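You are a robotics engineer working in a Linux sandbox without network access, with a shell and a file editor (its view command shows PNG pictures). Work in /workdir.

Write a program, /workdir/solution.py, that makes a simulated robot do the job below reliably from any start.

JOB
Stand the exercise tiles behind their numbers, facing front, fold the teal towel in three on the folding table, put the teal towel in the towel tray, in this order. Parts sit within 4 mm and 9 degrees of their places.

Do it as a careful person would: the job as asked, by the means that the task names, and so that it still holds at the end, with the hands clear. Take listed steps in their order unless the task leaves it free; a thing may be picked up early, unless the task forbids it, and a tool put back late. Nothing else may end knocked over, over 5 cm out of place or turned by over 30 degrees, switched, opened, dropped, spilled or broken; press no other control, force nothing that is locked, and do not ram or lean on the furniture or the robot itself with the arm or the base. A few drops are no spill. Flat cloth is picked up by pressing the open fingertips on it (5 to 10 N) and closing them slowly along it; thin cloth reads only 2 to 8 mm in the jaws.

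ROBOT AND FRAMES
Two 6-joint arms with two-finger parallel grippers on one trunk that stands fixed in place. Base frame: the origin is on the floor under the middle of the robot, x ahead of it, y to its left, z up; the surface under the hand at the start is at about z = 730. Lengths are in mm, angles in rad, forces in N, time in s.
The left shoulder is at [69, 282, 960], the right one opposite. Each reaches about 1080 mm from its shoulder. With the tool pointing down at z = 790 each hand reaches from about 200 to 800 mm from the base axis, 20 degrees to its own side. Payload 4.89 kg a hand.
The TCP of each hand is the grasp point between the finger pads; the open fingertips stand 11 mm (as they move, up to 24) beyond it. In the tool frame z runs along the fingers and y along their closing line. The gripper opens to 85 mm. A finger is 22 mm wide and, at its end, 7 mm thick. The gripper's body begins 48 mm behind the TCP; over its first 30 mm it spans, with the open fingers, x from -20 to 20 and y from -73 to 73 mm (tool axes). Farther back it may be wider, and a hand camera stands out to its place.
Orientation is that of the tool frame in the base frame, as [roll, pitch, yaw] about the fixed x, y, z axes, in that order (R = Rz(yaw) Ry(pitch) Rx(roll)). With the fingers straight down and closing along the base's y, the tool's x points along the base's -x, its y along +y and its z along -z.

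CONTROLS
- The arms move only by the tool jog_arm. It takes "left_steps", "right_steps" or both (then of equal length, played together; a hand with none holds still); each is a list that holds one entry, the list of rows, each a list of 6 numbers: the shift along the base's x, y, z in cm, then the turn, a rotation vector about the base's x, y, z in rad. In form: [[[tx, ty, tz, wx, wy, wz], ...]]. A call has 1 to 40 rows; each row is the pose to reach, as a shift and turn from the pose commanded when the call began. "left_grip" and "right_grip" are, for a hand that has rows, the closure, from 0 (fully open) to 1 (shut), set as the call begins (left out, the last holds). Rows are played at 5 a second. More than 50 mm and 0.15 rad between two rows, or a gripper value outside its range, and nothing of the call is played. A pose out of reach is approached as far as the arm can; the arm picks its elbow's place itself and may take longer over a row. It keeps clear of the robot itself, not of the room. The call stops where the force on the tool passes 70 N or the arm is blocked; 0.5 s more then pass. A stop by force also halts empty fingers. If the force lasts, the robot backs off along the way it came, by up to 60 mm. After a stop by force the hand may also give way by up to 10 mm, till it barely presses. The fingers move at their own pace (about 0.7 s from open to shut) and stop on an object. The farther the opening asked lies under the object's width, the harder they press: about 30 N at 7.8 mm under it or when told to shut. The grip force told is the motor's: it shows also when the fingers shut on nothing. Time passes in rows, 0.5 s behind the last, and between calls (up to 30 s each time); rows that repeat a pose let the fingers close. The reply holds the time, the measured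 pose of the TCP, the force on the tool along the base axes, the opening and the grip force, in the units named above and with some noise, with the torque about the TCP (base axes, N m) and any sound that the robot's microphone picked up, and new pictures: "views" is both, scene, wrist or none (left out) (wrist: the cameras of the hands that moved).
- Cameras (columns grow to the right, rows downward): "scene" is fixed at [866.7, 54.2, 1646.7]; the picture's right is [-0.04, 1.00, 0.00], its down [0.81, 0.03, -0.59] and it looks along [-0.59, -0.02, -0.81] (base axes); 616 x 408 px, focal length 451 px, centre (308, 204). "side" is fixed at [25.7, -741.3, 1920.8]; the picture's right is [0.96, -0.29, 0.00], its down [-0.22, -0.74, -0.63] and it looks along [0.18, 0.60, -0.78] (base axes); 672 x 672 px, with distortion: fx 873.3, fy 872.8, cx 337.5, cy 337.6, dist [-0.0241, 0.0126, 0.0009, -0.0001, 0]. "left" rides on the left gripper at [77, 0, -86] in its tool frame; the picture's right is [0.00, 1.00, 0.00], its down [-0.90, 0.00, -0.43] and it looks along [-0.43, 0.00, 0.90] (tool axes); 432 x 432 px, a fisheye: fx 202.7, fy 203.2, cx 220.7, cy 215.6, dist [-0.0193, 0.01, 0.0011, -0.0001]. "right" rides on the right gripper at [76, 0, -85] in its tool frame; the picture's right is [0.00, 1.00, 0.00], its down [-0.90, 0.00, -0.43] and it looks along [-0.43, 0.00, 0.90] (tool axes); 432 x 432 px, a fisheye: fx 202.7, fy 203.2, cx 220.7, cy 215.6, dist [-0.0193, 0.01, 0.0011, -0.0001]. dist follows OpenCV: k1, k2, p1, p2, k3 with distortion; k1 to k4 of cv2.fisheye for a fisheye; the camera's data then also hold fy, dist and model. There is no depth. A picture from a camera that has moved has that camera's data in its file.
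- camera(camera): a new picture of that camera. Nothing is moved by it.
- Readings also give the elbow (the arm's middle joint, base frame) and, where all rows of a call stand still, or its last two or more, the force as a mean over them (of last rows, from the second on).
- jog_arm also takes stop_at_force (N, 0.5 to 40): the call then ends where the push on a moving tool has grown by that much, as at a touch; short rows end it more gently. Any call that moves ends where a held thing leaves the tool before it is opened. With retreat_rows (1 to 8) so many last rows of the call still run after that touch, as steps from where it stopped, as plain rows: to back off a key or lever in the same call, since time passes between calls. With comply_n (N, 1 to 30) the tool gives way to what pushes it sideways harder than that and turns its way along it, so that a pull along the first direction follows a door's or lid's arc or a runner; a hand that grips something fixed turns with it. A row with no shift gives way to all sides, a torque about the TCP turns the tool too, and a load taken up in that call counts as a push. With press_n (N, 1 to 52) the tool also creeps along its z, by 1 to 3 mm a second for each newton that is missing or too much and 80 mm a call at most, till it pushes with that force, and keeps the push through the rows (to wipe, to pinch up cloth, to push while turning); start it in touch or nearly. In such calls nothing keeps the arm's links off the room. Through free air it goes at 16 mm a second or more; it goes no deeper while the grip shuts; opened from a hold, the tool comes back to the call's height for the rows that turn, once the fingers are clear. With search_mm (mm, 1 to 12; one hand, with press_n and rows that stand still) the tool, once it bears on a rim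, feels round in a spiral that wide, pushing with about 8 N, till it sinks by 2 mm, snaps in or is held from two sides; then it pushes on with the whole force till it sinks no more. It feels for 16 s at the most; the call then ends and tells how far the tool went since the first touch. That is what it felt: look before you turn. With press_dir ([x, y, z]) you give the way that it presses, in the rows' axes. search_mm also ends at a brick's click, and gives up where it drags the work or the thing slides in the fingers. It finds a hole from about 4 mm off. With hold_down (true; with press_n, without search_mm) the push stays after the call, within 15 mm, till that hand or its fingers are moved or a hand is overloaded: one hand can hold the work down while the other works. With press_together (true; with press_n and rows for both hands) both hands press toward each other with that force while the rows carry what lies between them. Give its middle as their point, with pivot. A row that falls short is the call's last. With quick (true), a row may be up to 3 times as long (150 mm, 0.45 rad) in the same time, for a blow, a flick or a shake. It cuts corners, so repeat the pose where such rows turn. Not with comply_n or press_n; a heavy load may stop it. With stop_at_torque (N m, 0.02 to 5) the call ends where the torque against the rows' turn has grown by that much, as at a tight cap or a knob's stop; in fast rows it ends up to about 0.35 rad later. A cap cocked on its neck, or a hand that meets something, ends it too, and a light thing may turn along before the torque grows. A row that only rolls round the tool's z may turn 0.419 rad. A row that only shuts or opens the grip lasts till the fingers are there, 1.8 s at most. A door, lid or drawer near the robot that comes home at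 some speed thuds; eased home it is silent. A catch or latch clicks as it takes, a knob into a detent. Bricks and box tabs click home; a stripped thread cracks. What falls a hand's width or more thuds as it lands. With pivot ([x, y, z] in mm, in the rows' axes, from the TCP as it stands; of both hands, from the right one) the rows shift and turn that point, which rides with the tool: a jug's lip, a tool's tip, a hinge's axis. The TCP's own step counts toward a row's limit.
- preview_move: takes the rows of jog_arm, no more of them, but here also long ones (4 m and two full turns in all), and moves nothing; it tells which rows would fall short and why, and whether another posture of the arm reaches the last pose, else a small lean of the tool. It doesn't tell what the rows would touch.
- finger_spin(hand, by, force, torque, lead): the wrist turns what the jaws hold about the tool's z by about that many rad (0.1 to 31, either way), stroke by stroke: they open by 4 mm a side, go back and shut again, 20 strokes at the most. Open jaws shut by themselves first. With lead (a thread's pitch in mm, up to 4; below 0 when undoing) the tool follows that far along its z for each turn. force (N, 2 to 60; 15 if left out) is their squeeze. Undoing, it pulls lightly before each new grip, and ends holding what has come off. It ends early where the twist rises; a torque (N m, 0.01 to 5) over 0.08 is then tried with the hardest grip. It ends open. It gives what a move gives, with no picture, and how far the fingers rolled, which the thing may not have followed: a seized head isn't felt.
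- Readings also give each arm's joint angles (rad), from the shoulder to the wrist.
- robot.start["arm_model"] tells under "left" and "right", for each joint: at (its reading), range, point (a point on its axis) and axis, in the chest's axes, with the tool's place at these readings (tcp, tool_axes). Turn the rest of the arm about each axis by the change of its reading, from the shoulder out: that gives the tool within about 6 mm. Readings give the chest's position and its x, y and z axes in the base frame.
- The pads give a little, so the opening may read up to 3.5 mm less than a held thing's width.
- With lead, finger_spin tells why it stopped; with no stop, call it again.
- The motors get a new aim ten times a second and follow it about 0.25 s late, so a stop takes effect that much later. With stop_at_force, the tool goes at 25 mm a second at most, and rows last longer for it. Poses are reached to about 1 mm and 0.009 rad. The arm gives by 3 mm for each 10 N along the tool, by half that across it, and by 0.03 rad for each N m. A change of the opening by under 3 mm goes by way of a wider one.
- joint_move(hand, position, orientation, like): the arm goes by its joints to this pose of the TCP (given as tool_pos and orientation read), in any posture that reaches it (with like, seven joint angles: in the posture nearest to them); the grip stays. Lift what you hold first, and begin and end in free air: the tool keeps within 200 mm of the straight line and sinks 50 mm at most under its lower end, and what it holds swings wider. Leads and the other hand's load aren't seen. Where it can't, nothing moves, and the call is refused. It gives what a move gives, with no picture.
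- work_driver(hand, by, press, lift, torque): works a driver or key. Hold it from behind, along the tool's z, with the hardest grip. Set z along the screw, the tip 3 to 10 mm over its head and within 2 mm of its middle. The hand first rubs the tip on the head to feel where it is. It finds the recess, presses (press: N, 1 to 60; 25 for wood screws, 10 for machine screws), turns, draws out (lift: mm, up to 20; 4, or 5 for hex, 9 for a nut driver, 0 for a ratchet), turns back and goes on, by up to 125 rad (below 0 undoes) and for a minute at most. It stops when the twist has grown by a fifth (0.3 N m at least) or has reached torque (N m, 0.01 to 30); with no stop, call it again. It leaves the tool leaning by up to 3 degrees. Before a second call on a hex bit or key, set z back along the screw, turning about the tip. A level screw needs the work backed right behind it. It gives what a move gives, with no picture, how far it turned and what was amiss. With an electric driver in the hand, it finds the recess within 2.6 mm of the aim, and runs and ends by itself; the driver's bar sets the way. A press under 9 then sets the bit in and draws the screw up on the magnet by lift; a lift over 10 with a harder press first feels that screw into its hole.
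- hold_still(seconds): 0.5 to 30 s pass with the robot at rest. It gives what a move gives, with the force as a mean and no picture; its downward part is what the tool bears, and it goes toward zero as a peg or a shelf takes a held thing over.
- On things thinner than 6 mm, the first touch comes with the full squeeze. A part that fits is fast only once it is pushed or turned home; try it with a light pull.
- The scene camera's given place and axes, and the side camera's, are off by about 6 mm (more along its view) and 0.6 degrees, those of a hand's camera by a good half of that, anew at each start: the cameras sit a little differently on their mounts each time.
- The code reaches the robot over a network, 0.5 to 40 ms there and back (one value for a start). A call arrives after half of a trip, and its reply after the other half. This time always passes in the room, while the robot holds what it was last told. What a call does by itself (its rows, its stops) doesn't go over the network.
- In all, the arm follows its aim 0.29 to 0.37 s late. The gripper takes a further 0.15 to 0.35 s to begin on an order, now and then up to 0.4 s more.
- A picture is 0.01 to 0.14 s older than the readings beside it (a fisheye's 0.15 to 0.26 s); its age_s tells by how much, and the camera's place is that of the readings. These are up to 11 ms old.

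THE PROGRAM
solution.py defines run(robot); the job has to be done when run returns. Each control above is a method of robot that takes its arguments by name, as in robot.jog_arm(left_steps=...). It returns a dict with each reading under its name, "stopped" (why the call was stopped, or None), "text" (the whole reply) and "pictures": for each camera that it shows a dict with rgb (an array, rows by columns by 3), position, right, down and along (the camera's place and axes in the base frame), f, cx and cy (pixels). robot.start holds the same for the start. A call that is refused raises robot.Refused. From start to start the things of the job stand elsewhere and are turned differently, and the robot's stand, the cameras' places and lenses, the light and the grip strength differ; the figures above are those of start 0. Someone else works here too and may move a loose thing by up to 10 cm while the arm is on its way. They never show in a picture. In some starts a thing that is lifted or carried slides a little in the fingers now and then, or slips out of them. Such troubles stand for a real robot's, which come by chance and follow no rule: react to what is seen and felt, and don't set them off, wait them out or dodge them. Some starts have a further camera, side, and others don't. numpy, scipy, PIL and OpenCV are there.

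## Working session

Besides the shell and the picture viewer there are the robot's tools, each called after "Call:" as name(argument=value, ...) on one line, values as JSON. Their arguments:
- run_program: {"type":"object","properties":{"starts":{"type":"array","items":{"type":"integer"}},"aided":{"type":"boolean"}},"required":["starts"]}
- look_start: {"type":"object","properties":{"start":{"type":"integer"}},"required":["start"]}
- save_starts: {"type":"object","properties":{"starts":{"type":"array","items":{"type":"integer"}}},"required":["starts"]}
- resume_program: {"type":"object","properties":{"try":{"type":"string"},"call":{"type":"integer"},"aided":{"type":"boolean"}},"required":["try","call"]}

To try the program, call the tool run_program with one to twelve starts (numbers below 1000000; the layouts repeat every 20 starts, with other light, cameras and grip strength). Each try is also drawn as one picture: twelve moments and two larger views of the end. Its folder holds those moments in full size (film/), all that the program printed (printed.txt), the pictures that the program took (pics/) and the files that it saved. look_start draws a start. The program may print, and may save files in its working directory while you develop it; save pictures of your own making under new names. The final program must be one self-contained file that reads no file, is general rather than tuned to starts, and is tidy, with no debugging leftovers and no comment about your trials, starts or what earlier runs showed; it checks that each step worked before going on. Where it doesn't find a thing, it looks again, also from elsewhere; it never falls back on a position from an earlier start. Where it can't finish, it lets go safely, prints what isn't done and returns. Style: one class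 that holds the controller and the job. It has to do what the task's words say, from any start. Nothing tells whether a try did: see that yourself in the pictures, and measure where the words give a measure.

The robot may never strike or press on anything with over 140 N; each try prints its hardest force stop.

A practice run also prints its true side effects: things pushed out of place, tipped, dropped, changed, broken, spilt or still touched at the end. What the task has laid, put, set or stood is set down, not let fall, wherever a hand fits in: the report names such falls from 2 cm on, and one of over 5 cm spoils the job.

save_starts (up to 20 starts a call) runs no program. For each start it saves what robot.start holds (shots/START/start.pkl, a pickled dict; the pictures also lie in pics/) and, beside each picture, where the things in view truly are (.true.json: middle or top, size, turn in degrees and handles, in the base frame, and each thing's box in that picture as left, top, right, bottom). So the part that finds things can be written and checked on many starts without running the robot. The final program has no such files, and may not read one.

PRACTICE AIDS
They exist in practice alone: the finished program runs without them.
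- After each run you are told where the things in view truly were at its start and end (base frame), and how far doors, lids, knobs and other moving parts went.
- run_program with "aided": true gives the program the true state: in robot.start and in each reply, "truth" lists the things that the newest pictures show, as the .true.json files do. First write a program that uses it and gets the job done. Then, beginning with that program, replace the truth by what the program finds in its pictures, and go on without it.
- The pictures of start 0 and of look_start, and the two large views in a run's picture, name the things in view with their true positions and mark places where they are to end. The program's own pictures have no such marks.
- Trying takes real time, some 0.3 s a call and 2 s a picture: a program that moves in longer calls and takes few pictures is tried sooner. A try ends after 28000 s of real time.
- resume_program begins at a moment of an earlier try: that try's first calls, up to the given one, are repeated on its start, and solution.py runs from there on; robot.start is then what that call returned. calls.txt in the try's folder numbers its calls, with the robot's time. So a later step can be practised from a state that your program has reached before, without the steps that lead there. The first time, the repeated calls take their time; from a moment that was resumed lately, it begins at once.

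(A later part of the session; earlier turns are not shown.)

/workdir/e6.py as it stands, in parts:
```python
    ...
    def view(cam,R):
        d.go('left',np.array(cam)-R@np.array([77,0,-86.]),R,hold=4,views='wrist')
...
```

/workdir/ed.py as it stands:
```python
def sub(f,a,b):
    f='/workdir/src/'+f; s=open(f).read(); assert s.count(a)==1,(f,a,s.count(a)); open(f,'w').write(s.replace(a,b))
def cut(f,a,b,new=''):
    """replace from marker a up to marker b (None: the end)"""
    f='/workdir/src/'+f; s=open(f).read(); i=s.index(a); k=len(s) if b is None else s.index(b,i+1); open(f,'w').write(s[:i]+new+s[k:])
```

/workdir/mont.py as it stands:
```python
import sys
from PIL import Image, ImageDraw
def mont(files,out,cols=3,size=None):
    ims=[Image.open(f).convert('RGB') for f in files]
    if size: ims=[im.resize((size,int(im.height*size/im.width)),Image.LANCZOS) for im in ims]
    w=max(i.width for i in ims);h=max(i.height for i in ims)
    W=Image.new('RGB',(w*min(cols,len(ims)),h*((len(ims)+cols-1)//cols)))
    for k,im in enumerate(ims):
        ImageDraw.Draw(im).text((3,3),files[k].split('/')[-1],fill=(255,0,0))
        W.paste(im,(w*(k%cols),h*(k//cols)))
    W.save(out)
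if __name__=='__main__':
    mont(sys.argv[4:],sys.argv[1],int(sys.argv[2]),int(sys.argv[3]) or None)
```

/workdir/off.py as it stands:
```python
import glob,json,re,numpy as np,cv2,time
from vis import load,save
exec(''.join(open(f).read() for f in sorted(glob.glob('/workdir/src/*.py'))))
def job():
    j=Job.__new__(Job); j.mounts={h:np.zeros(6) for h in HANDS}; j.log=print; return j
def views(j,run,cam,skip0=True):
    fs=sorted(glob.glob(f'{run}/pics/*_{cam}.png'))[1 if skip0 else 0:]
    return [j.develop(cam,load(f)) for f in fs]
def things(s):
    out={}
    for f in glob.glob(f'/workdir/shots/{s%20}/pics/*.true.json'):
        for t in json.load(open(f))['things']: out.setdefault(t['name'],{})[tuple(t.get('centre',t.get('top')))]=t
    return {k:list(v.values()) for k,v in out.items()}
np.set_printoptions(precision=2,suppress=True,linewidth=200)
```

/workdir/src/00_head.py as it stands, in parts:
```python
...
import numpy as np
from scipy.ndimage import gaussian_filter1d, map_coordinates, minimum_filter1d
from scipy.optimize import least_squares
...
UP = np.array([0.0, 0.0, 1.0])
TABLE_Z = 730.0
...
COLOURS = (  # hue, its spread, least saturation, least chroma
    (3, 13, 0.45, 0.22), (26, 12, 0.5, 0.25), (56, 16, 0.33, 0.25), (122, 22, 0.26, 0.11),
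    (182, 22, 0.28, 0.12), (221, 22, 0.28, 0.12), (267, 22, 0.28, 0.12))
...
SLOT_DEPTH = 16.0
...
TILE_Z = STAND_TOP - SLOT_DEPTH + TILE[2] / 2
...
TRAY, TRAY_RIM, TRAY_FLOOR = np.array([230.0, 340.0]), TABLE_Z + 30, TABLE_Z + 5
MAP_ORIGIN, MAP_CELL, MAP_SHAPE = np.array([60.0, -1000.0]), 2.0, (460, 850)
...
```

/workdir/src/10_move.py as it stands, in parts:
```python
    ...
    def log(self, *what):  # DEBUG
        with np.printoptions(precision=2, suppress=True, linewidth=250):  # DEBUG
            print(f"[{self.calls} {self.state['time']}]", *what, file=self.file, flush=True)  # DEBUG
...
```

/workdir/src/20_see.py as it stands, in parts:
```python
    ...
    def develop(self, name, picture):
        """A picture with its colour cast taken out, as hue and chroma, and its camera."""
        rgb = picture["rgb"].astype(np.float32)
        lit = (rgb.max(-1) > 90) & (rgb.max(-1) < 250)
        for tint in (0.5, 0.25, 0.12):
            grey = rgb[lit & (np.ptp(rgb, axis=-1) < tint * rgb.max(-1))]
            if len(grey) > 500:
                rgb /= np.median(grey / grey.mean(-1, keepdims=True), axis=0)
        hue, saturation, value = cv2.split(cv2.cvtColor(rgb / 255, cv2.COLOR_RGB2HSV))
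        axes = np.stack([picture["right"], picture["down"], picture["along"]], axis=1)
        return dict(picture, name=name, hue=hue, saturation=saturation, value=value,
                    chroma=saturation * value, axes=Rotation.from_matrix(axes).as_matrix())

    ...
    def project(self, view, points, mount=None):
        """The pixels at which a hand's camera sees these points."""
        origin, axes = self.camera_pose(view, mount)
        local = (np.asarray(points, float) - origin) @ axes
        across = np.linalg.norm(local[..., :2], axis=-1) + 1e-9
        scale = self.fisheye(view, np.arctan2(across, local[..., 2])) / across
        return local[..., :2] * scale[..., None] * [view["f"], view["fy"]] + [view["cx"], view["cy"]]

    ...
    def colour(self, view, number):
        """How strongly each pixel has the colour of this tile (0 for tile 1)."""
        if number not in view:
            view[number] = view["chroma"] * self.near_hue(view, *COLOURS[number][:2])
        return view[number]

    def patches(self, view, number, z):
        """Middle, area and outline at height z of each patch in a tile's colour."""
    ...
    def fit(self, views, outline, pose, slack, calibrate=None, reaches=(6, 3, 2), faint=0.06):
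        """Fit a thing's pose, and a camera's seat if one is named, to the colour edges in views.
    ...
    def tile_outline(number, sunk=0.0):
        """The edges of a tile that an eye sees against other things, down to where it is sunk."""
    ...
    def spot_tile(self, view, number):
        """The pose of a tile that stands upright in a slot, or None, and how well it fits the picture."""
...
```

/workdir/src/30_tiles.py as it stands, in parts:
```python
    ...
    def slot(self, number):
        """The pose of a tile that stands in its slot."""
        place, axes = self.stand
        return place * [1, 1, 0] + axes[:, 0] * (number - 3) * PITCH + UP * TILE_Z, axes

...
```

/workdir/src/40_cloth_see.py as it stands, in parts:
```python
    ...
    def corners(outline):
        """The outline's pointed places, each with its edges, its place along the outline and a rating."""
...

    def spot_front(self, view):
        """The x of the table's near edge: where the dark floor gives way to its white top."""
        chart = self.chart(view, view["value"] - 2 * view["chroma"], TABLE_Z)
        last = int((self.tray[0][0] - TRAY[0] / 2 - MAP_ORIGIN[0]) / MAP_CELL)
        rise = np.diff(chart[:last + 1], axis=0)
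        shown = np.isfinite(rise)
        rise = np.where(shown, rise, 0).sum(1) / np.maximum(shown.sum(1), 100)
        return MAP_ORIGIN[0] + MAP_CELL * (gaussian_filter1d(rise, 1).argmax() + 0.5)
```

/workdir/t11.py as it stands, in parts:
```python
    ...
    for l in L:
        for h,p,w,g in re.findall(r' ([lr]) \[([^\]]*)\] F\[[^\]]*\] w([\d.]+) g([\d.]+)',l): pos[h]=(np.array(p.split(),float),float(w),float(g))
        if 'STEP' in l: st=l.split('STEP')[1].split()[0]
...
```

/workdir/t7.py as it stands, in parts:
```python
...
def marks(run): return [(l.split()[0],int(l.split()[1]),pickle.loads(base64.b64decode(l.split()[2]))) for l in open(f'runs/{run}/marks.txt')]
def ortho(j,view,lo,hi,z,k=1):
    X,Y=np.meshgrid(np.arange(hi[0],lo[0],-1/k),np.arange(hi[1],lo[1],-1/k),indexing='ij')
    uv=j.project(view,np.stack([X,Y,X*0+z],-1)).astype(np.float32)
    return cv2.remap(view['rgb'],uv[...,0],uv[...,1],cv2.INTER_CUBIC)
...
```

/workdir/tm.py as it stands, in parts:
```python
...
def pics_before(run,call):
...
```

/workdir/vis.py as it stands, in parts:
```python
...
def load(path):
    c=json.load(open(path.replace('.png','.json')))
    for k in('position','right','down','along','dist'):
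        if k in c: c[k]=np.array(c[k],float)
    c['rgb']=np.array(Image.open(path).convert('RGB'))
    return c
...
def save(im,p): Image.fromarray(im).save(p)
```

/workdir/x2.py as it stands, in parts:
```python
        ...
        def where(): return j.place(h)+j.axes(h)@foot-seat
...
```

```bash
cd /workdir && cat t7.py | head -20; cat tm.py; sed -n 228,262p runs/034_start244/log.txt | cut -c1-220
```

```text
from off import *
import pickle,base64
def marks(run): return [(l.split()[0],int(l.split()[1]),pickle.loads(base64.b64decode(l.split()[2]))) for l in open(f'runs/{run}/marks.txt')]
def ortho(j,view,lo,hi,z,k=1):
    X,Y=np.meshgrid(np.arange(hi[0],lo[0],-1/k),np.arange(hi[1],lo[1],-1/k),indexing='ij')
    uv=j.project(view,np.stack([X,Y,X*0+z],-1)).astype(np.float32)
    return cv2.remap(view['rgb'],uv[...,0],uv[...,1],cv2.INTER_CUBIC)
if __name__=='__main__':
    j=job(); j.mounts=marks('016_start7')[0][2]['mounts']; V=views(j,'runs/016_start7','left')
    im=ortho(j,V[5],(200,-100),(700,450),760)
    cv2.rectangle(im,(450-225-170,700-445-115),(450-225+170,700-445+115),(255,0,0))
    save(np.hstack([im,np.pad(V[5]['rgb'],((0,68),(0,0),(0,0)))]),'pics/m.png')
"""tm.py cols run:mark ... : rectified second view before a mark (stepN)"""
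from t7 import *
import sys
def pics_before(run,call):
    n=0; k=0
    # pictures are numbered in their own way: count the left-camera looks up to this call
    for l in open(f'runs/{run}/log.txt'):
        m=re.match(r'\[(\d+) [\d.]+\]   look left',l)
        if m and int(m.group(1))<=call: k+=1
    fs=sorted(glob.glob(f'runs/{run}/pics/*_left.png'))
    if os.path.basename(fs[0]).startswith('000'): fs=fs[1:]
    return fs[:k]
import os
if __name__=='__main__':
    ims=[]
    for a in sys.argv[2:]:
        run,ks=a.split(':'); j=job(); M={m[0]:m for m in marks(run)}
        for k in ks.split(','):
            name,call,keep=M['step'+k] if k!='e' else marks(run)[-1]; j.mounts=keep['mounts']
            V=j.develop('left',load(pics_before(run,int(call))[-1])); o=keep['o']
            c=(o.min(0)+o.max(0))/2; lo,hi=c-200,c+200
            im=ortho(j,V,lo,hi,738); im=np.clip(im*1.4,0,255).astype(np.uint8)
            cv2.putText(im,f'{run}:{name}',(3,12),0,.45,(255,0,0)); ims.append(im[:400,:400])
    n=int(sys.argv[1]); ims+=[ims[0]*0]*(-len(ims)%n)
    save(np.vstack([np.hstack(ims[i:i+n]) for i in range(0,len(ims),n)]),'pics/m.png')
[154 235.2]   jog l [ 456.4  169.1 1015.1] F[-0.09  0.44  0.15] w27.8 g0.1 
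[155 235.2]   look left
[155 235.2] tray? [346.  75.] [1. 0.] [232. 334.] 0.9875077431344208
[156 237.3]   jog l [ 422.8   74.8 1013.6] F[-0.16 -0.39 -0.16] w27.8 g0.1 
[157 237.3]   look left
[157 237.3] tray? [346.  75.] [1. 0.] [232. 334.] 0.991766778759571
[157 237.3] tray (array([346.,  75.]), array([1., 0.])) front 161.0
[158 240.2]   jog l [ 482.9 -163.2 1013.4] F[-0.07 -0.55  0.32] w27.8 g0.0 
[159 240.2]   look left
[160 242.4]   jog l [ 421.2 -273.7 1013.7] F[-0.26 -0.18 -0.01] w27.8 g0.0 
[161 242.4]   look left
[161 242.4] towel [ 314.74 -294.58] [0.99 0.11] [261.68 243.24] 43334 0.681
[161 242.4] mark step0
[161 242.4] STEP 0 folds 0 opened False setbacks 0
[161 242.4] corners ([401.0, -408.0], 4.9) ([454.0, -369.0], 3.1) ([437.0, -182.0], 1.9) ([174.0, -243.0], 1.1) [6.4, 10.5, 14.7]
[161 242.4] hang [ 278.   -242.94 1218.  ] {'left': (array([ 422.35, -193.67]), array([-0.09, -1.  ])), 'right': (array([ 192.84, -241.76]), array([ 0.73, -0.68]))} 78.16461438000768 230.49735401876418
[162 242.4]   preview right hand would fall short: row 9 (row 9: the arm would meet the robot's body; short by 48.0 mm and 0.017 rad; no clear posture reaches the last pose from here)
[162 242.4] missed the towel lies out of the hands' reach
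[163 245.0]   jog l [ 421.1 -273.7 1013.7] F[-0.07  0.07  0.12] w34.1 g0.0 r [ 450.8 -560.4 1059.1] F[-0.12 -0.05 -0.17] w33.9 g0.0 
[164 245.8]   jog l [ 421.1 -273.7 1013.7] F[-0.19 -0.11 -0.26] w34.1 g0.0 r [ 450.8 -560.4 1059.1] F[-0.28 -0.23 -0.24] w33.9 g0.0 
[165 246.7]   jog r [ 449.7 -560.2 1059.9] F[-0.1 -0.3 -1.2] w33.9 g0.1 
[166 248.9]   jog l [ 603.6 -263.8 1013.3] F[ 0.5  -0.31  0.35] w34.1 g0.0 
[167 248.9]   look left
[168 250.8]   jog l [ 541.9 -330.3 1013.9] F[-0.38 -0.44  0.25] w34.1 g0.1 
[169 250.8]   look left
[169 250.8] towel [ 369. -289.] [1. 0.] [158. 230.] 25930 0.714
[170 253.2]   jog l [ 476.2 -198.4 1014.7] F[-0.48  0.27 -0.2 ] w34.1 g0.1 
[171 253.2]   look left
[172 255.4]   jog l [ 415.2 -309.5 1015. ] F[-0.21 -0.46  0.3 ] w34.1 g0.1 
[173 255.4]   look left
[173 255.4] towel [ 314.27 -291.51] [1.   0.06] [270.47 234.42] 43000 0.678
[173 255.4] mark step1
[173 255.4] STEP 1 folds 0 opened False setbacks 0
[173 255.4] corners ([403.0, -406.0], 5.1) ([454.0, -369.0], 2.9) ([436.0, -181.0], 1.8) ([174.0, -243.0], 1.1) [6.4, 10.1, 14.3]
[173 255.4] hang [ 278.   -242.94 1218.  ] {'left': (array([ 421.72, -192.91]), array([-0.06, -1.  ])), 'right': (array([ 192.75, -241.74]), array([ 0.74, -0.68]))} 77.96112731033496 230.1217597214858
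```

```bash
cd /workdir && python3 - <<'E'
from tm import *
from mont import mont
r='034_start244'
fs=[pics_before(r,c)[-1] for c in (157,412,414,427,433,447)]
print(fs); mont(fs,'pics/m.png',3)
E
```

```text
['runs/034_start244/pics/188_left.png', 'runs/034_start244/pics/463_left.png', 'runs/034_start244/pics/465_left.png', 'runs/034_start244/pics/479_left.png', 'runs/034_start244/pics/485_left.png', 'runs/034_start244/pics/499_left.png']
```

View /workdir/pics/m.png

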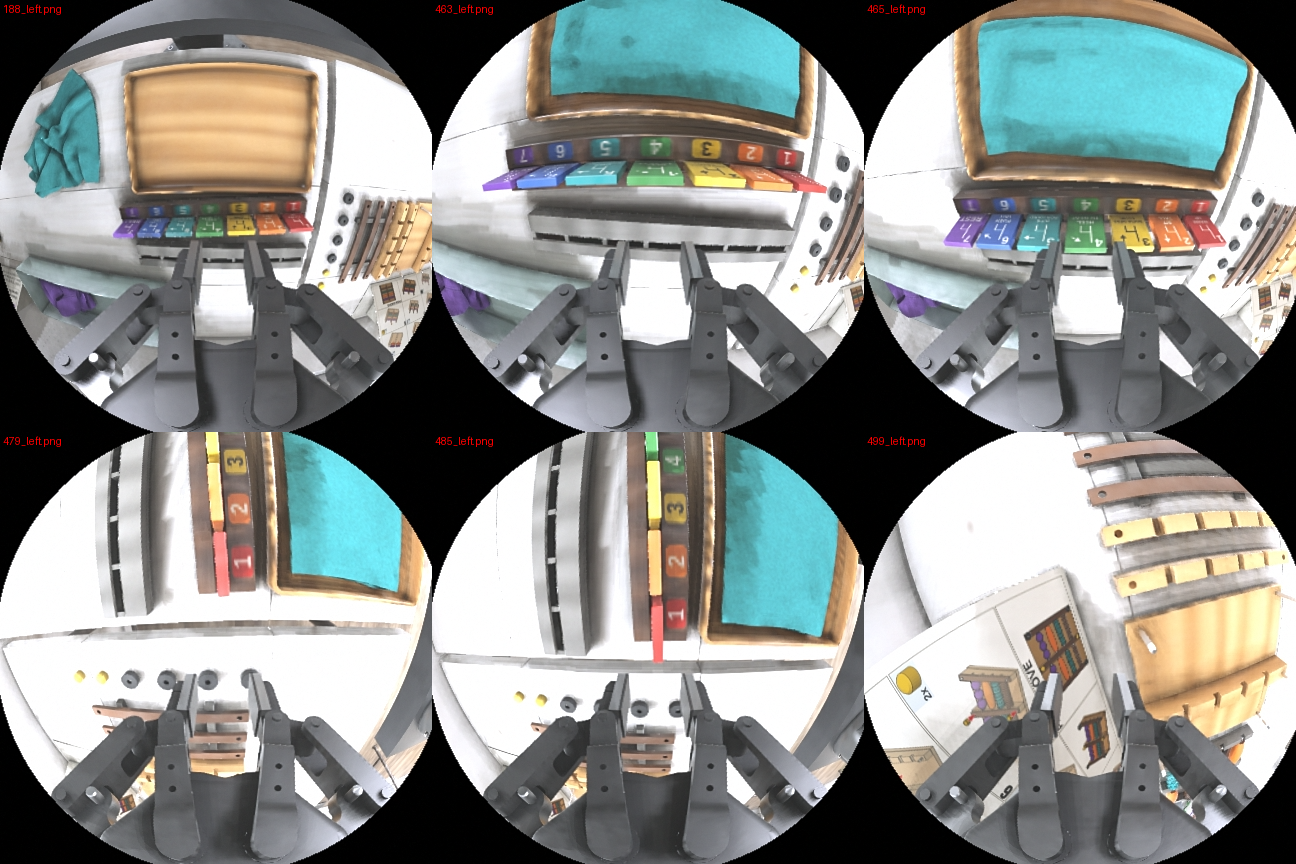

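```bash
cd /workdir && cat > t21.py <<'E'
from tm import *
out={n:[] for n in range(7)}
for d in sorted(glob.glob('runs/02[56]_*')+glob.glob('runs/034_*')):
    r=d.split('/')[1]; j=job()
    try: j.mounts=marks(r)[0][2]['mounts']
    except Exception: continue
    for l in open(d+'/log.txt'):
        m=re.match(r'\[(\d+) [\d.]+\] tile (\d) \[(.*)\] ',l)
        if not m: continue
        n=int(m.group(2))-1; p=np.array(m.group(3).split(),float)
        v=j.develop('left',load(pics_before(r,int(m.group(1)))[-1]))
        px=j.project(v,p+UP*37).round().astype(int)
        s=np.s_[px[1]-8:px[1]+9,px[0]-1:px[0]+2]
        out[n].append((np.median((v['hue'][s]+90)%360-90),np.median(v['saturation'][s]),np.median(v['chroma'][s]),*np.median(v['rgb'][s],(0,1)),int(r.split('start')[1])))
for n in range(7):
    A=np.array(out[n]); o=np.argsort(A[:,0]); print(n+1,len(A),'hue',np.percentile(A[:,0],[0,10,50,90,100]),'sat',np.percentile(A[:,1],[0,10,50]),'chroma',np.percentile(A[:,2],[0,10,50]))
    if n in(1,2): print(A[o[-3:]],A[o[:2]])
r='034_start244'; j.mounts=marks(r)[0][2]['mounts']
v=j.develop('left',load(pics_before(r,433)[-1]))
for p in ((223,130),(222,65),(225,200)): print(v['rgb'][p[1],p[0]],v['hue'][p[1],p[0]],v['saturation'][p[1],p[0]])
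ims=[]
for r,c in (('034_start244',157),('034_start232',None),('034_start102',None)):
    if c is None: c=int([re.match(r'\[(\d+)',l).group(1) for l in open(f'runs/{r}/log.txt') if '] tray (' in l][0])
    j.mounts=marks(r)[0][2]['mounts']; t=marks(r)[0][2]['tray'][0]
    v=j.develop('left',load(pics_before(r,c)[-1])); ims.append(ortho(j,v,(60,t[1]-450),(330,t[1]+450),730))
save(np.vstack(ims),'pics/m.png')
E
python3 t21.py; grep -h "] tray (" runs/02[5-7]*/log.txt runs/034*/log.txt | sed 's/.*array(\[\([0-9.]*\),.*front \(.*\)/\1 \2/' | awk '{print int($1-$2)}' | sort -n | uniq -c | tr '\n' ';'
```

```text
1 24 hue [1.49 1.98 2.32 2.78 3.04] sat [0.49 0.53 0.6 ] chroma [0.44 0.45 0.5 ]
2 26 hue [22.89 23.6  24.88 29.53 36.15] sat [0.26 0.56 0.64] chroma [0.1  0.51 0.56]
[[ 30.05   0.6    0.6  255.   180.   102.   232.  ]
 [ 35.82   0.54   0.54 255.   202.   118.   232.  ]
 [ 36.15   0.55   0.55 255.   202.   116.   232.  ]] [[ 22.89   0.26   0.1  127.    97.    77.   244.  ]
 [ 23.41   0.67   0.54 220.   123.    65.    23.  ]]
3 23 hue [51.65 51.87 53.24 57.82 61.95] sat [0.44 0.52 0.57] chroma [0.44 0.47 0.52]
[[ 58.09   0.51   0.48 255.   233.   110.    37.  ]
 [ 60.2    0.44   0.44 255.   255.   145.   244.  ]
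 [ 61.95   0.54   0.54 255.   255.   117.   232.  ]] [[ 51.65   0.64   0.57 234.   204.    81.    34.  ]
 [ 51.77   0.63   0.59 244.   217.    88.    22.  ]]
4 23 hue [121.89 123.41 124.33 126.2  126.57] sat [0.37 0.38 0.4 ] chroma [0.21 0.23 0.26]
5 24 hue [181.19 181.76 183.15 184.2  185.43] sat [0.49 0.5  0.53] chroma [0.3  0.34 0.37]
6 23 hue [214.25 220.15 221.84 222.55 222.82] sat [0.48 0.52 0.57] chroma [0.41 0.44 0.49]
7 23 hue [-86.96 265.22 266.77 268.32 268.85] sat [0.39 0.44 0.47] chroma [0.33 0.34 0.38]
[255 219 141] 41.209614 0.45434237
[255 254 156] 59.211113 0.39629364
[255 128 123] 2.898322 0.52400076
      4 -290;      1 -251;     10 -240;      2 -238;      3 -196;      4 -192;     46 -190;      7 -188;      3 -160;      1 139;      1 148;      1 149;      1 152;      2 154;      2 156;
```

View /workdir/pics/m.png

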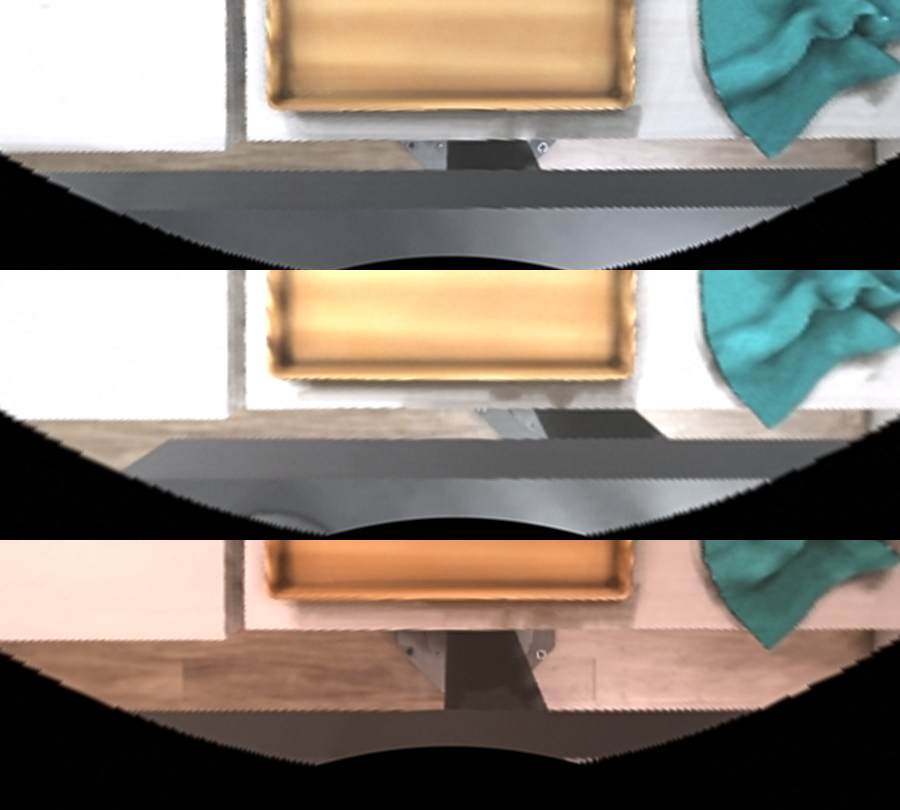

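```bash
cd /workdir && python3 - <<'E'
from ed import *
sub('00_head.py','(26, 12, 0.5, 0.25), (56, 16, 0.33, 0.25)','(29, 16, 0.36, 0.25), (57, 14, 0.28, 0.22)')
sub('00_head.py','(3, 13, 0.45, 0.22)','(3, 13, 0.38, 0.22)')
cut('40_cloth_see.py','    def spot_front',None,'''    def spot_front(self, view):
        """The x of the table's near edge: the last clear step to a lighter white before the tray."""
        chart = self.chart(view, view["value"] - 2 * view["chroma"], TABLE_Z)
        last = int((self.tray[0][0] - TRAY[0] / 2 - 10 - MAP_ORIGIN[0]) / MAP_CELL)
        rise = np.diff(chart[:last + 1], axis=0)
        shown = np.isfinite(rise)
        rise = gaussian_filter1d(np.where(shown, rise, 0).sum(1) / np.maximum(shown.sum(1), 100), 1)
        steps = np.flatnonzero((rise == maximum_filter1d(rise, 9)) & (rise >= 0.35 * rise.max()))
        self.log("front", MAP_ORIGIN[0] + MAP_CELL * (steps + 0.5), rise[steps] / rise.max(), np.sort(rise[rise == maximum_filter1d(rise, 9)] / rise.max())[::-1][:5])  # DEBUG
        return MAP_ORIGIN[0] + MAP_CELL * (steps[-1] + 0.5)

''')
sub('00_head.py','map_coordinates, minimum_filter1d','map_coordinates, maximum_filter1d, minimum_filter1d')
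E
cat > t22.py <<'E'
from tm import *
res=[]
for d in sorted(glob.glob('runs/02[4567]_*')+glob.glob('runs/034_*')):
    r=d.split('/')[1]; j=job()
    try: K=marks(r)[0][2]; j.mounts=K['mounts']; j.tray=K['tray']
    except Exception: continue
    if not j.tray: continue
    c=[int(re.match(r'\[(\d+)',l).group(1)) for l in open(f'runs/{r}/log.txt') if '] tray (' in l]
    if not c: continue
    v=j.develop('left',load(pics_before(r,c[0])[-1]))
    j.log=lambda *a: None
    f=j.spot_front(v); ch=j.chart(v, v["value"] - 2 * v["chroma"], TABLE_Z)
    last = int((j.tray[0][0] - TRAY[0] / 2 - 10 - MAP_ORIGIN[0]) / MAP_CELL)
    rise = np.diff(ch[:last + 1], axis=0); shown = np.isfinite(rise)
    rise = gaussian_filter1d(np.where(shown, rise, 0).sum(1) / np.maximum(shown.sum(1), 100), 1)
    k=int((f-60)/2); res.append((j.tray[0][0]-f,rise[k]/rise.max(),rise[k+5:].max()/rise.max()))
R=np.array(res); print(len(R),np.percentile(R,[0,5,50,95,100],axis=0))
r='034_start244'; j=job(); K=marks(r)[-1][2]; vars(j).update(K); j.log=print
for c,n in ((427,0),(433,1),(437,1),(441,1),(431,0)):
    v=j.develop('left',load(pics_before(r,c)[-1])); print(c,n,j.spot_tile(v,n)[0] and j.spot_tile(v,n)[0][0],j.spot_tile(v,n)[1])
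V=[j.develop('left',load(pics_before(r,c)[-1])) for c in (412,414)]
for n in range(7):
    pose, share = j.fit(V, j.tile_outline(n, SLOT_DEPTH), j.slot(n),[3, 2, 3, 0.03, 0.03, 0.03], reaches=(5, 3, 2))
    print(n+1,(pose[0]-j.slot(n)[0])@pose[1],share)
E
python3 t22.py; python3 t20.py | cut -c1-170 | head -8
```

```text
no stand []
1 (3, 13, 0.38, 0.22) hue [-0.98 -0.94  0.06  0.99  1.66] sat [0.53 0.54 0.6 ] chr [0.4  0.41 0.47] tile found 0.9917355371900827
2 (29, 16, 0.36, 0.25) hue [-3.81 -3.69 -1.64  3.92  6.35] sat [0.52 0.56 0.63] chr [0.45 0.48 0.54] tile found 0.9669421487603306
3 (57, 14, 0.28, 0.22) hue [-8.77 -8.15 -6.25  1.73  4.07] sat [0.55 0.56 0.63] chr [0.46 0.48 0.54] tile found 0.9917355371900827
4 (122, 22, 0.26, 0.11) hue [-10.78  -8.11  -2.96   0.51   2.97] sat [0.32 0.32 0.37] chr [0.17 0.19 0.22] tile found 0.9504132231404959
5 (182, 22, 0.28, 0.12) hue [-5.24 -3.16 -0.39  1.79  2.16] sat [0.34 0.37 0.47] chr [0.19 0.2  0.28] tile found 1.0
6 (221, 22, 0.28, 0.12) hue [0.07 0.58 2.2  4.49 6.35] sat [0.25 0.31 0.48] chr [0.15 0.19 0.32] tile found 0.9752066115702479
7 (267, 22, 0.28, 0.12) hue [ 0.83  0.94  4.39 14.25 19.35] sat [0.27 0.28 0.41] chr [0.12 0.14 0.24] tile found 1.0Traceback (most recent call last):
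  File "/workdir/t22.py", line 16, in <module>
    k=int((f-60)/2); res.append((j.tray[0][0]-f,rise[k]/rise.max(),rise[k+5:].max()/rise.max()))
                                                                   ~~~~~~~~~~~~~~^^
    return umr_maximum(a, axis, None, out, keepdims, initial, where)
ValueError: zero-size array to reduction operation maximum which has no identity
```

```bash
cd /workdir && sed -i 's/rise\[k+5:\].max()\/rise.max()))/np.r_[rise[k+5:],0].max()\/rise.max(),int(r.split("start")[1])))/; s/^R=np.array(res);/R=np.array(res); print(R[np.abs(R[:,0]-154)>4]);/' t22.py && python3 t22.py
```

```text
[[148.     1.     0.34  26.  ]
 [126.     0.67   0.     3.  ]]
35 [[126.     0.67   0.     0.  ]
 [149.4    0.97   0.     2.4 ]
 [154.     1.     0.    26.  ]
 [156.     1.     0.09 253.3 ]
 [156.     1.     0.34 289.  ]]
427 0 [507.99 212.85 777.  ] 0.9166666666666666
433 1 [645.53 515.31 777.03] 0.6071428571428571
437 1 [510.57 158.47 777.  ] 0.625
441 1 [510.9  160.81 777.  ] 0.7083333333333334
431 0 [508.16 212.84 777.  ] 1.0
1 [ 1.32 -1.79 -0.56] 0.8928571428571429
2 [-1.13  0.39 -3.2 ] 0.7321428571428571
3 [-0.72  0.7   0.06] 0.7857142857142857
4 [ 0.52  1.16 -0.2 ] 0.984375
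5 [ 0.9  -1.28 -0.28] 0.875
6 [ 0.72 -1.87  0.09] 0.9642857142857143
7 [ 0.17 -0.8  -0.36] 0.8928571428571429
```

```bash
cd /workdir && python3 - <<'E'
from tm import *
r='034_start244'; j=job(); K=marks(r)[-1][2]; vars(j).update(K); j.log=print
v=j.develop('left',load(pics_before(r,433)[-1]))
c=j.colour(v,1); m=(v['saturation']>COLOURS[1][2])&(c>COLOURS[1][3])
s=np.s_[20:200,170:300]
a=[v['rgb'][s],np.repeat((c[s]*400).clip(0,255).astype(np.uint8)[...,None],3,2),np.repeat(m[s][...,None]*np.uint8(255),3,2)]
save(cv2.resize(np.hstack(a),None,fx=3,fy=3,interpolation=cv2.INTER_NEAREST),'pics/m.png')
for mid,area,o in j.patches(v,1,TILE_Z+15): print(mid,round(area))
p,sh=j.fit([v],j.tile_outline(1,SLOT_DEPTH),j.slot(1),[10,10,.01,.001,.001,.15],reaches=(8,4,2)); print(p[0],sh)
print(v['hue'][130,212:232].round(),v['chroma'][130,212:232],v['saturation'][130,212:232])
E
```

```text
[739.4  687.45 792.  ] 260
[501.9  446.82 792.  ] 319
[640.63 496.07 792.  ] 2099
[446.18 224.5  792.  ] 189
[467.7  200.94 792.  ] 202
[493.65 160.06 792.  ] 365
[302.94 165.59 792.  ] 5815
[510.56 158.42 792.  ] 577
[468.54 142.71 792.  ] 206
[468.79  65.12 792.  ] 158
[510.5  161.16 777.21] 0.75
[16. 13. 14. 20. 27. 31. 35. 38. 38. 39. 40. 41. 41. 41. 40. 39. 34. 27. 19. 16.] [0.09 0.09 0.1  0.16 0.29 0.43 0.48 0.49 0.48 0.47 0.47 0.46 0.46 0.47 0.46 0.41 0.36 0.25 0.14 0.1 ] [0.18 0.18 0.21 0.38 0.58 0.44 0.48 0.49 0.48 0.47 0.47 0.45 0.46 0.47 0.45 0.4  0.35 0.49 0.47 0.3 ]
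```

View /workdir/pics/m.png

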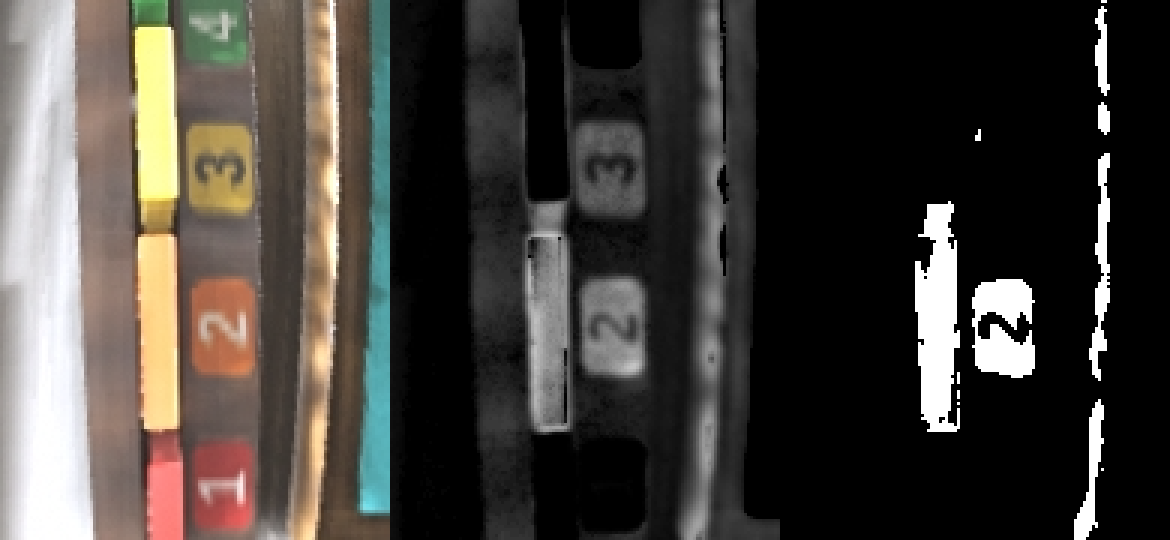

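```bash
cd /workdir && python3 - <<'E'
from ed import *
sub('00_head.py','(29, 16, 0.36, 0.25), (57, 14, 0.28, 0.22)','(26, 12, 0.42, 0.25), (56, 16, 0.3, 0.25)')
sub('20_see.py','''        axes = np.stack([picture["right"]''','''        glare = np.clip((picture["rgb"][..., 0] - 225.0) / 30, 0, 1)  # orange looks yellow where red is cut off
        hue -= glare * np.interp(hue, [24, 43, 51], [0, 13, 0])
        axes = np.stack([picture["right"]''')
sub('40_cloth_see.py','TRAY[0] / 2 - 10 -','TRAY[0] / 2 - 20 -')
E
sed -i 's/TRAY\[0\] \/ 2 - 10 -/TRAY[0] \/ 2 - 20 -/' t22.py; python3 t22.py; python3 t20.py | cut -c1-170 | head -4;  python3 t21.py | head -12
```

```text
[[148.   1.   0.  26.]]
35 [[148.     0.91   0.     0.  ]
 [150.7    1.     0.     2.4 ]
 [154.     1.     0.    26.  ]
 [156.     1.     0.   253.3 ]
 [156.     1.     0.05 289.  ]]
427 0 [507.99 212.85 777.  ] 0.9166666666666666
433 1 [510.75 161.04 777.  ] 0.875
437 1 [510.5  161.07 777.  ] 0.9583333333333334
441 1 [510.63 160.56 777.  ] 0.9166666666666666
431 0 [508.16 212.84 777.  ] 1.0
1 [ 1.32 -1.79 -0.56] 0.8928571428571429
2 [-0.72  0.05 -1.61] 0.7142857142857143
3 [-0.62  0.4   0.18] 0.8214285714285714
4 [ 0.52  1.16 -0.2 ] 0.984375
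5 [ 0.9  -1.28 -0.28] 0.875
6 [ 0.72 -1.87  0.09] 0.9642857142857143
7 [ 0.17 -0.8  -0.36] 0.8928571428571429
no stand []
1 (3, 13, 0.38, 0.22) hue [-0.98 -0.92  0.04  0.99  1.68] sat [0.53 0.55 0.6 ] chr [0.4  0.41 0.47] tile found 0.9917355371900827
2 (26, 12, 0.42, 0.25) hue [-1.39 -0.98  0.67  2.39  3.  ] sat [0.52 0.56 0.63] chr [0.45 0.48 0.54] tile found 0.9669421487603306
3 (56, 16, 0.3, 0.25) hue [-10.43  -7.94  -5.36   2.73   5.07] sat [0.55 0.56 0.63] chr [0.46 0.48 0.54] tile found 0.9917355371900827
1 24 hue [1.49 1.98 2.32 2.78 3.04] sat [0.49 0.53 0.6 ] chroma [0.44 0.45 0.5 ]
2 26 hue [22.89 23.6  24.67 25.79 27.86] sat [0.26 0.56 0.64] chroma [0.1  0.51 0.56]
[[ 25.92   0.6    0.6  255.   180.   102.   232.  ]
 [ 27.73   0.54   0.54 255.   202.   118.   232.  ]
 [ 27.86   0.55   0.55 255.   202.   116.   232.  ]] [[ 22.89   0.26   0.1  127.    97.    77.   244.  ]
 [ 23.41   0.67   0.54 220.   123.    65.    23.  ]]
3 23 hue [51.65 51.87 53.24 57.82 61.95] sat [0.44 0.52 0.57] chroma [0.44 0.47 0.52]
[[ 58.09   0.51   0.48 255.   233.   110.    37.  ]
 [ 60.2    0.44   0.44 255.   255.   145.   244.  ]
 [ 61.95   0.54   0.54 255.   255.   117.   232.  ]] [[ 51.65   0.64   0.57 234.   204.    81.    34.  ]
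 [ 51.77   0.63   0.59 244.   217.    88.    22.  ]]
4 23 hue [121.89 123.41 124.33 126.2  126.57] sat [0.37 0.38 0.4 ] chroma [0.21 0.23 0.26]
```

```bash
cd /workdir && rm -rf keep/src_034 && cp -r src keep/src_034 && cat t17.py && python3 t17.py '027_*' | cut -c1-420
```

```text
import re,sys,glob,numpy as np
for pat in sys.argv[1:]:
  for d in sorted(glob.glob('runs/'+pat)):
    out=[]; cur=''; tow=''
    for l in open(d+'/log.txt'):
        m=re.search(r'\] towel \[.*\] \[.*\] \[(.*)\] (\d+) ',l)
        if m: tow=str(round(int(m.group(2))/1350))
        if 'STEP' in l: out.append(cur); cur=tow+'%'
        m=re.search(r'\] span ([\d.]+)',l)
        if m: cur+='s%d'%float(m.group(1))
        if '] missed' in l: cur+='M:'+{'moved':'mv','reach':'rch','corners':'2c','cloth':'no','towel':'get','fingers':'sl'}.get(l.split()[-1],l.split()[-1])
        if '] slipped' in l: cur+='S'
        if 'INJECT' in l: cur+='!'
    print(d[9:],' '.join(out+[cur]))
start0  32%!S 46%s327 90%M:rch 90% 50%s247 63%s264 67% 34% 34%
start1  32%!S 31%M:no 31%M:no 31%M:no 31% 43%s431 82%s223 63% 45%s443 87%s255 66%M:no 65% 35%s282 42%s308 47% 41%s401 73%s432 97% 43%s438 64%M:rch 64% 35%s440 51%s268 63%
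start12  32%!S 24%s272 44%s263 66% 34%s282 41%s296 44% 59%s365 60%s258 62% 41%M:no 42%s283 67%S 49% 36%s252 32%M:get 32%M:no 32%M:no 32% 41%s465 75%s225 63% 41%M:no 42%s279
start13  32%s221 62%!S 28%s281 50%s274 36%S 35%M:no 34%M:no 34% 32%M:no 33%M:no 34%M:no 34% 49%M:no 49%S 28% 48%M:get 48%M:get 48%S 51%S 51% 49%s436 98%s270 64% 50%M:no
start15  32%s224 62%s268 66% 35%! 35% 35%
start18  32%!S 30%s464 51%s466 51% 44%M:no 44%M:no 44% 40%s481 58%s462 51% 43%s470 76%M:rch 76% 65%M:rch 65%M:rch 65%S 65%M:no 65% 72%s447 96%s270 64% 33%M:no 34%s303 42%M:no
start3  32%s221 63%!S 38%s404 95%M:rch 96%S 97% 38%s414 72%M:rch 72% 45%s272 44%s268 64% 29%s252 38%s371 74% 46%s388 93%M:rch 93% 53%s308 46%s286 60% 30%s399 87%s277 63%
start4  32%s225 63%s267!S 33%s356 60%M:no 60% 49%s368 94%s257 64% 31%s375 41%s373 56% 38%s330 62%M:rch 62% 45%M:rch 45%M:rch 45% 29%
start5  32%s223 63%s271 67%!M:sl 51%s273 39%s273 40% 36%M:no 38%s293 44% 34%s301 47%M:no 47% 31%M:rch 32%M:rch 32% 31%s468 62%M:rch 62%S 65% 49%M:rch 49%M:rch 49% 48%s266 53%s265
start6  32%s226 61%s267 67%! 39% 32%s429 50%M:rch 50% 46%s294 48%s368 86% 38%s433 45%s439 53% 46%s427 83%M:rch 83% 50%s381 95%M:rch 95% 50%s266 45%M:no 45% 34%s431 54%M:rch
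start8  32%s222 59%s268 66% 35%! 25% 27%s263 68%s274 69%s277 67% 35% 35%
start9  32%s229 60%s269 68% 36%! 34%M:mv 34% 31% 31% 30% 37%M:rch 37%M:rch 37% 41%M:no 40%s465 55%M:no 55% 53%M:no 54%M:no 55% 42%s410 73%M:rch 74% 40%s250 45%s181
```

```bash
cd /workdir && cat > t23.py <<'E'
"""t23.py cols run:k,k ...: rectified view before a step, with corners and the bites taken"""
from tm import *
def step_lines(run,k):
    L=open(f'runs/{run}/log.txt').read().split('\n'); i=[n for n,l in enumerate(L) if f'STEP {k} ' in l][0]
    e=[n for n,l in enumerate(L) if 'STEP ' in l and n>i]; return L[i:e[0] if e else None]
if __name__=='__main__':
  ims=[]; H=230; S=0.7
  for a in sys.argv[2:]:
    run,ks=a.split(':'); j=job(); M={m[0]:m for m in marks(run)}
    for k in ks.split(','):
        name,call,keep=M['step'+k]; j.mounts=keep['mounts']
        V=j.develop('left',load(pics_before(run,int(call))[-1])); o=keep['o']
        c=((o.min(0)+o.max(0))/2).round(); lo,hi=c-H,c+H
        im=ortho(j,V,lo,hi,738); im=np.ascontiguousarray(np.clip(im*1.3,0,255).astype(np.uint8)[:2*H,:2*H])
        P=lambda p:(int(hi[1]-p[1]),int(hi[0]-p[0]))
        for co in j.corners(o): cv2.circle(im,P(co['tip']),3,(255,255,0),-1); cv2.putText(im,'%.0f'%co['flaw'],P(co['tip']+[4,-4]),0,.5,(255,128,0),2)
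        L=step_lines(run,k); txt=''
        for l in L:
            if '] hang' in l:
                for m in re.finditer(r"'(left|right)': \(array\(\[(.*?)\]\), array\(\[(.*?)\]\)",l):
                    p=np.array(m.group(2).split(','),float); w=np.array(m.group(3).split(','),float)
                    cv2.line(im,P(p-w*23),P(p+w*23),(255,0,0) if m.group(1)=='left' else (0,0,255),3)
            if 'snap pinched' in l: txt+=' w'+','.join(re.findall(r' w([\d.]+)',last))
            if '] missed' in l: txt+=' '+l.split()[-1]
            if 'jog' in l: last=l
        im=cv2.resize(im,None,fx=S,fy=S,interpolation=cv2.INTER_AREA)
        cv2.putText(im,f'{run[9:]}:{k} {c.astype(int)}{txt}',(3,12),0,.42,(255,0,0)); ims.append(im)
  n=int(sys.argv[1]); ims+=[ims[0]*0]*(-len(ims)%n)
  save(np.vstack([np.hstack(ims[i:i+n]) for i in range(0,len(ims),n)]),'pics/m.png')
E
python3 t23.py 4 027_start1:1,9 027_start12:9,14 027_start13:5,8,12,15 027_start18:3,8 027_start3:3 027_start4:3 027_start5:6,10,14 027_start6:13
```

```text
(no output)
```

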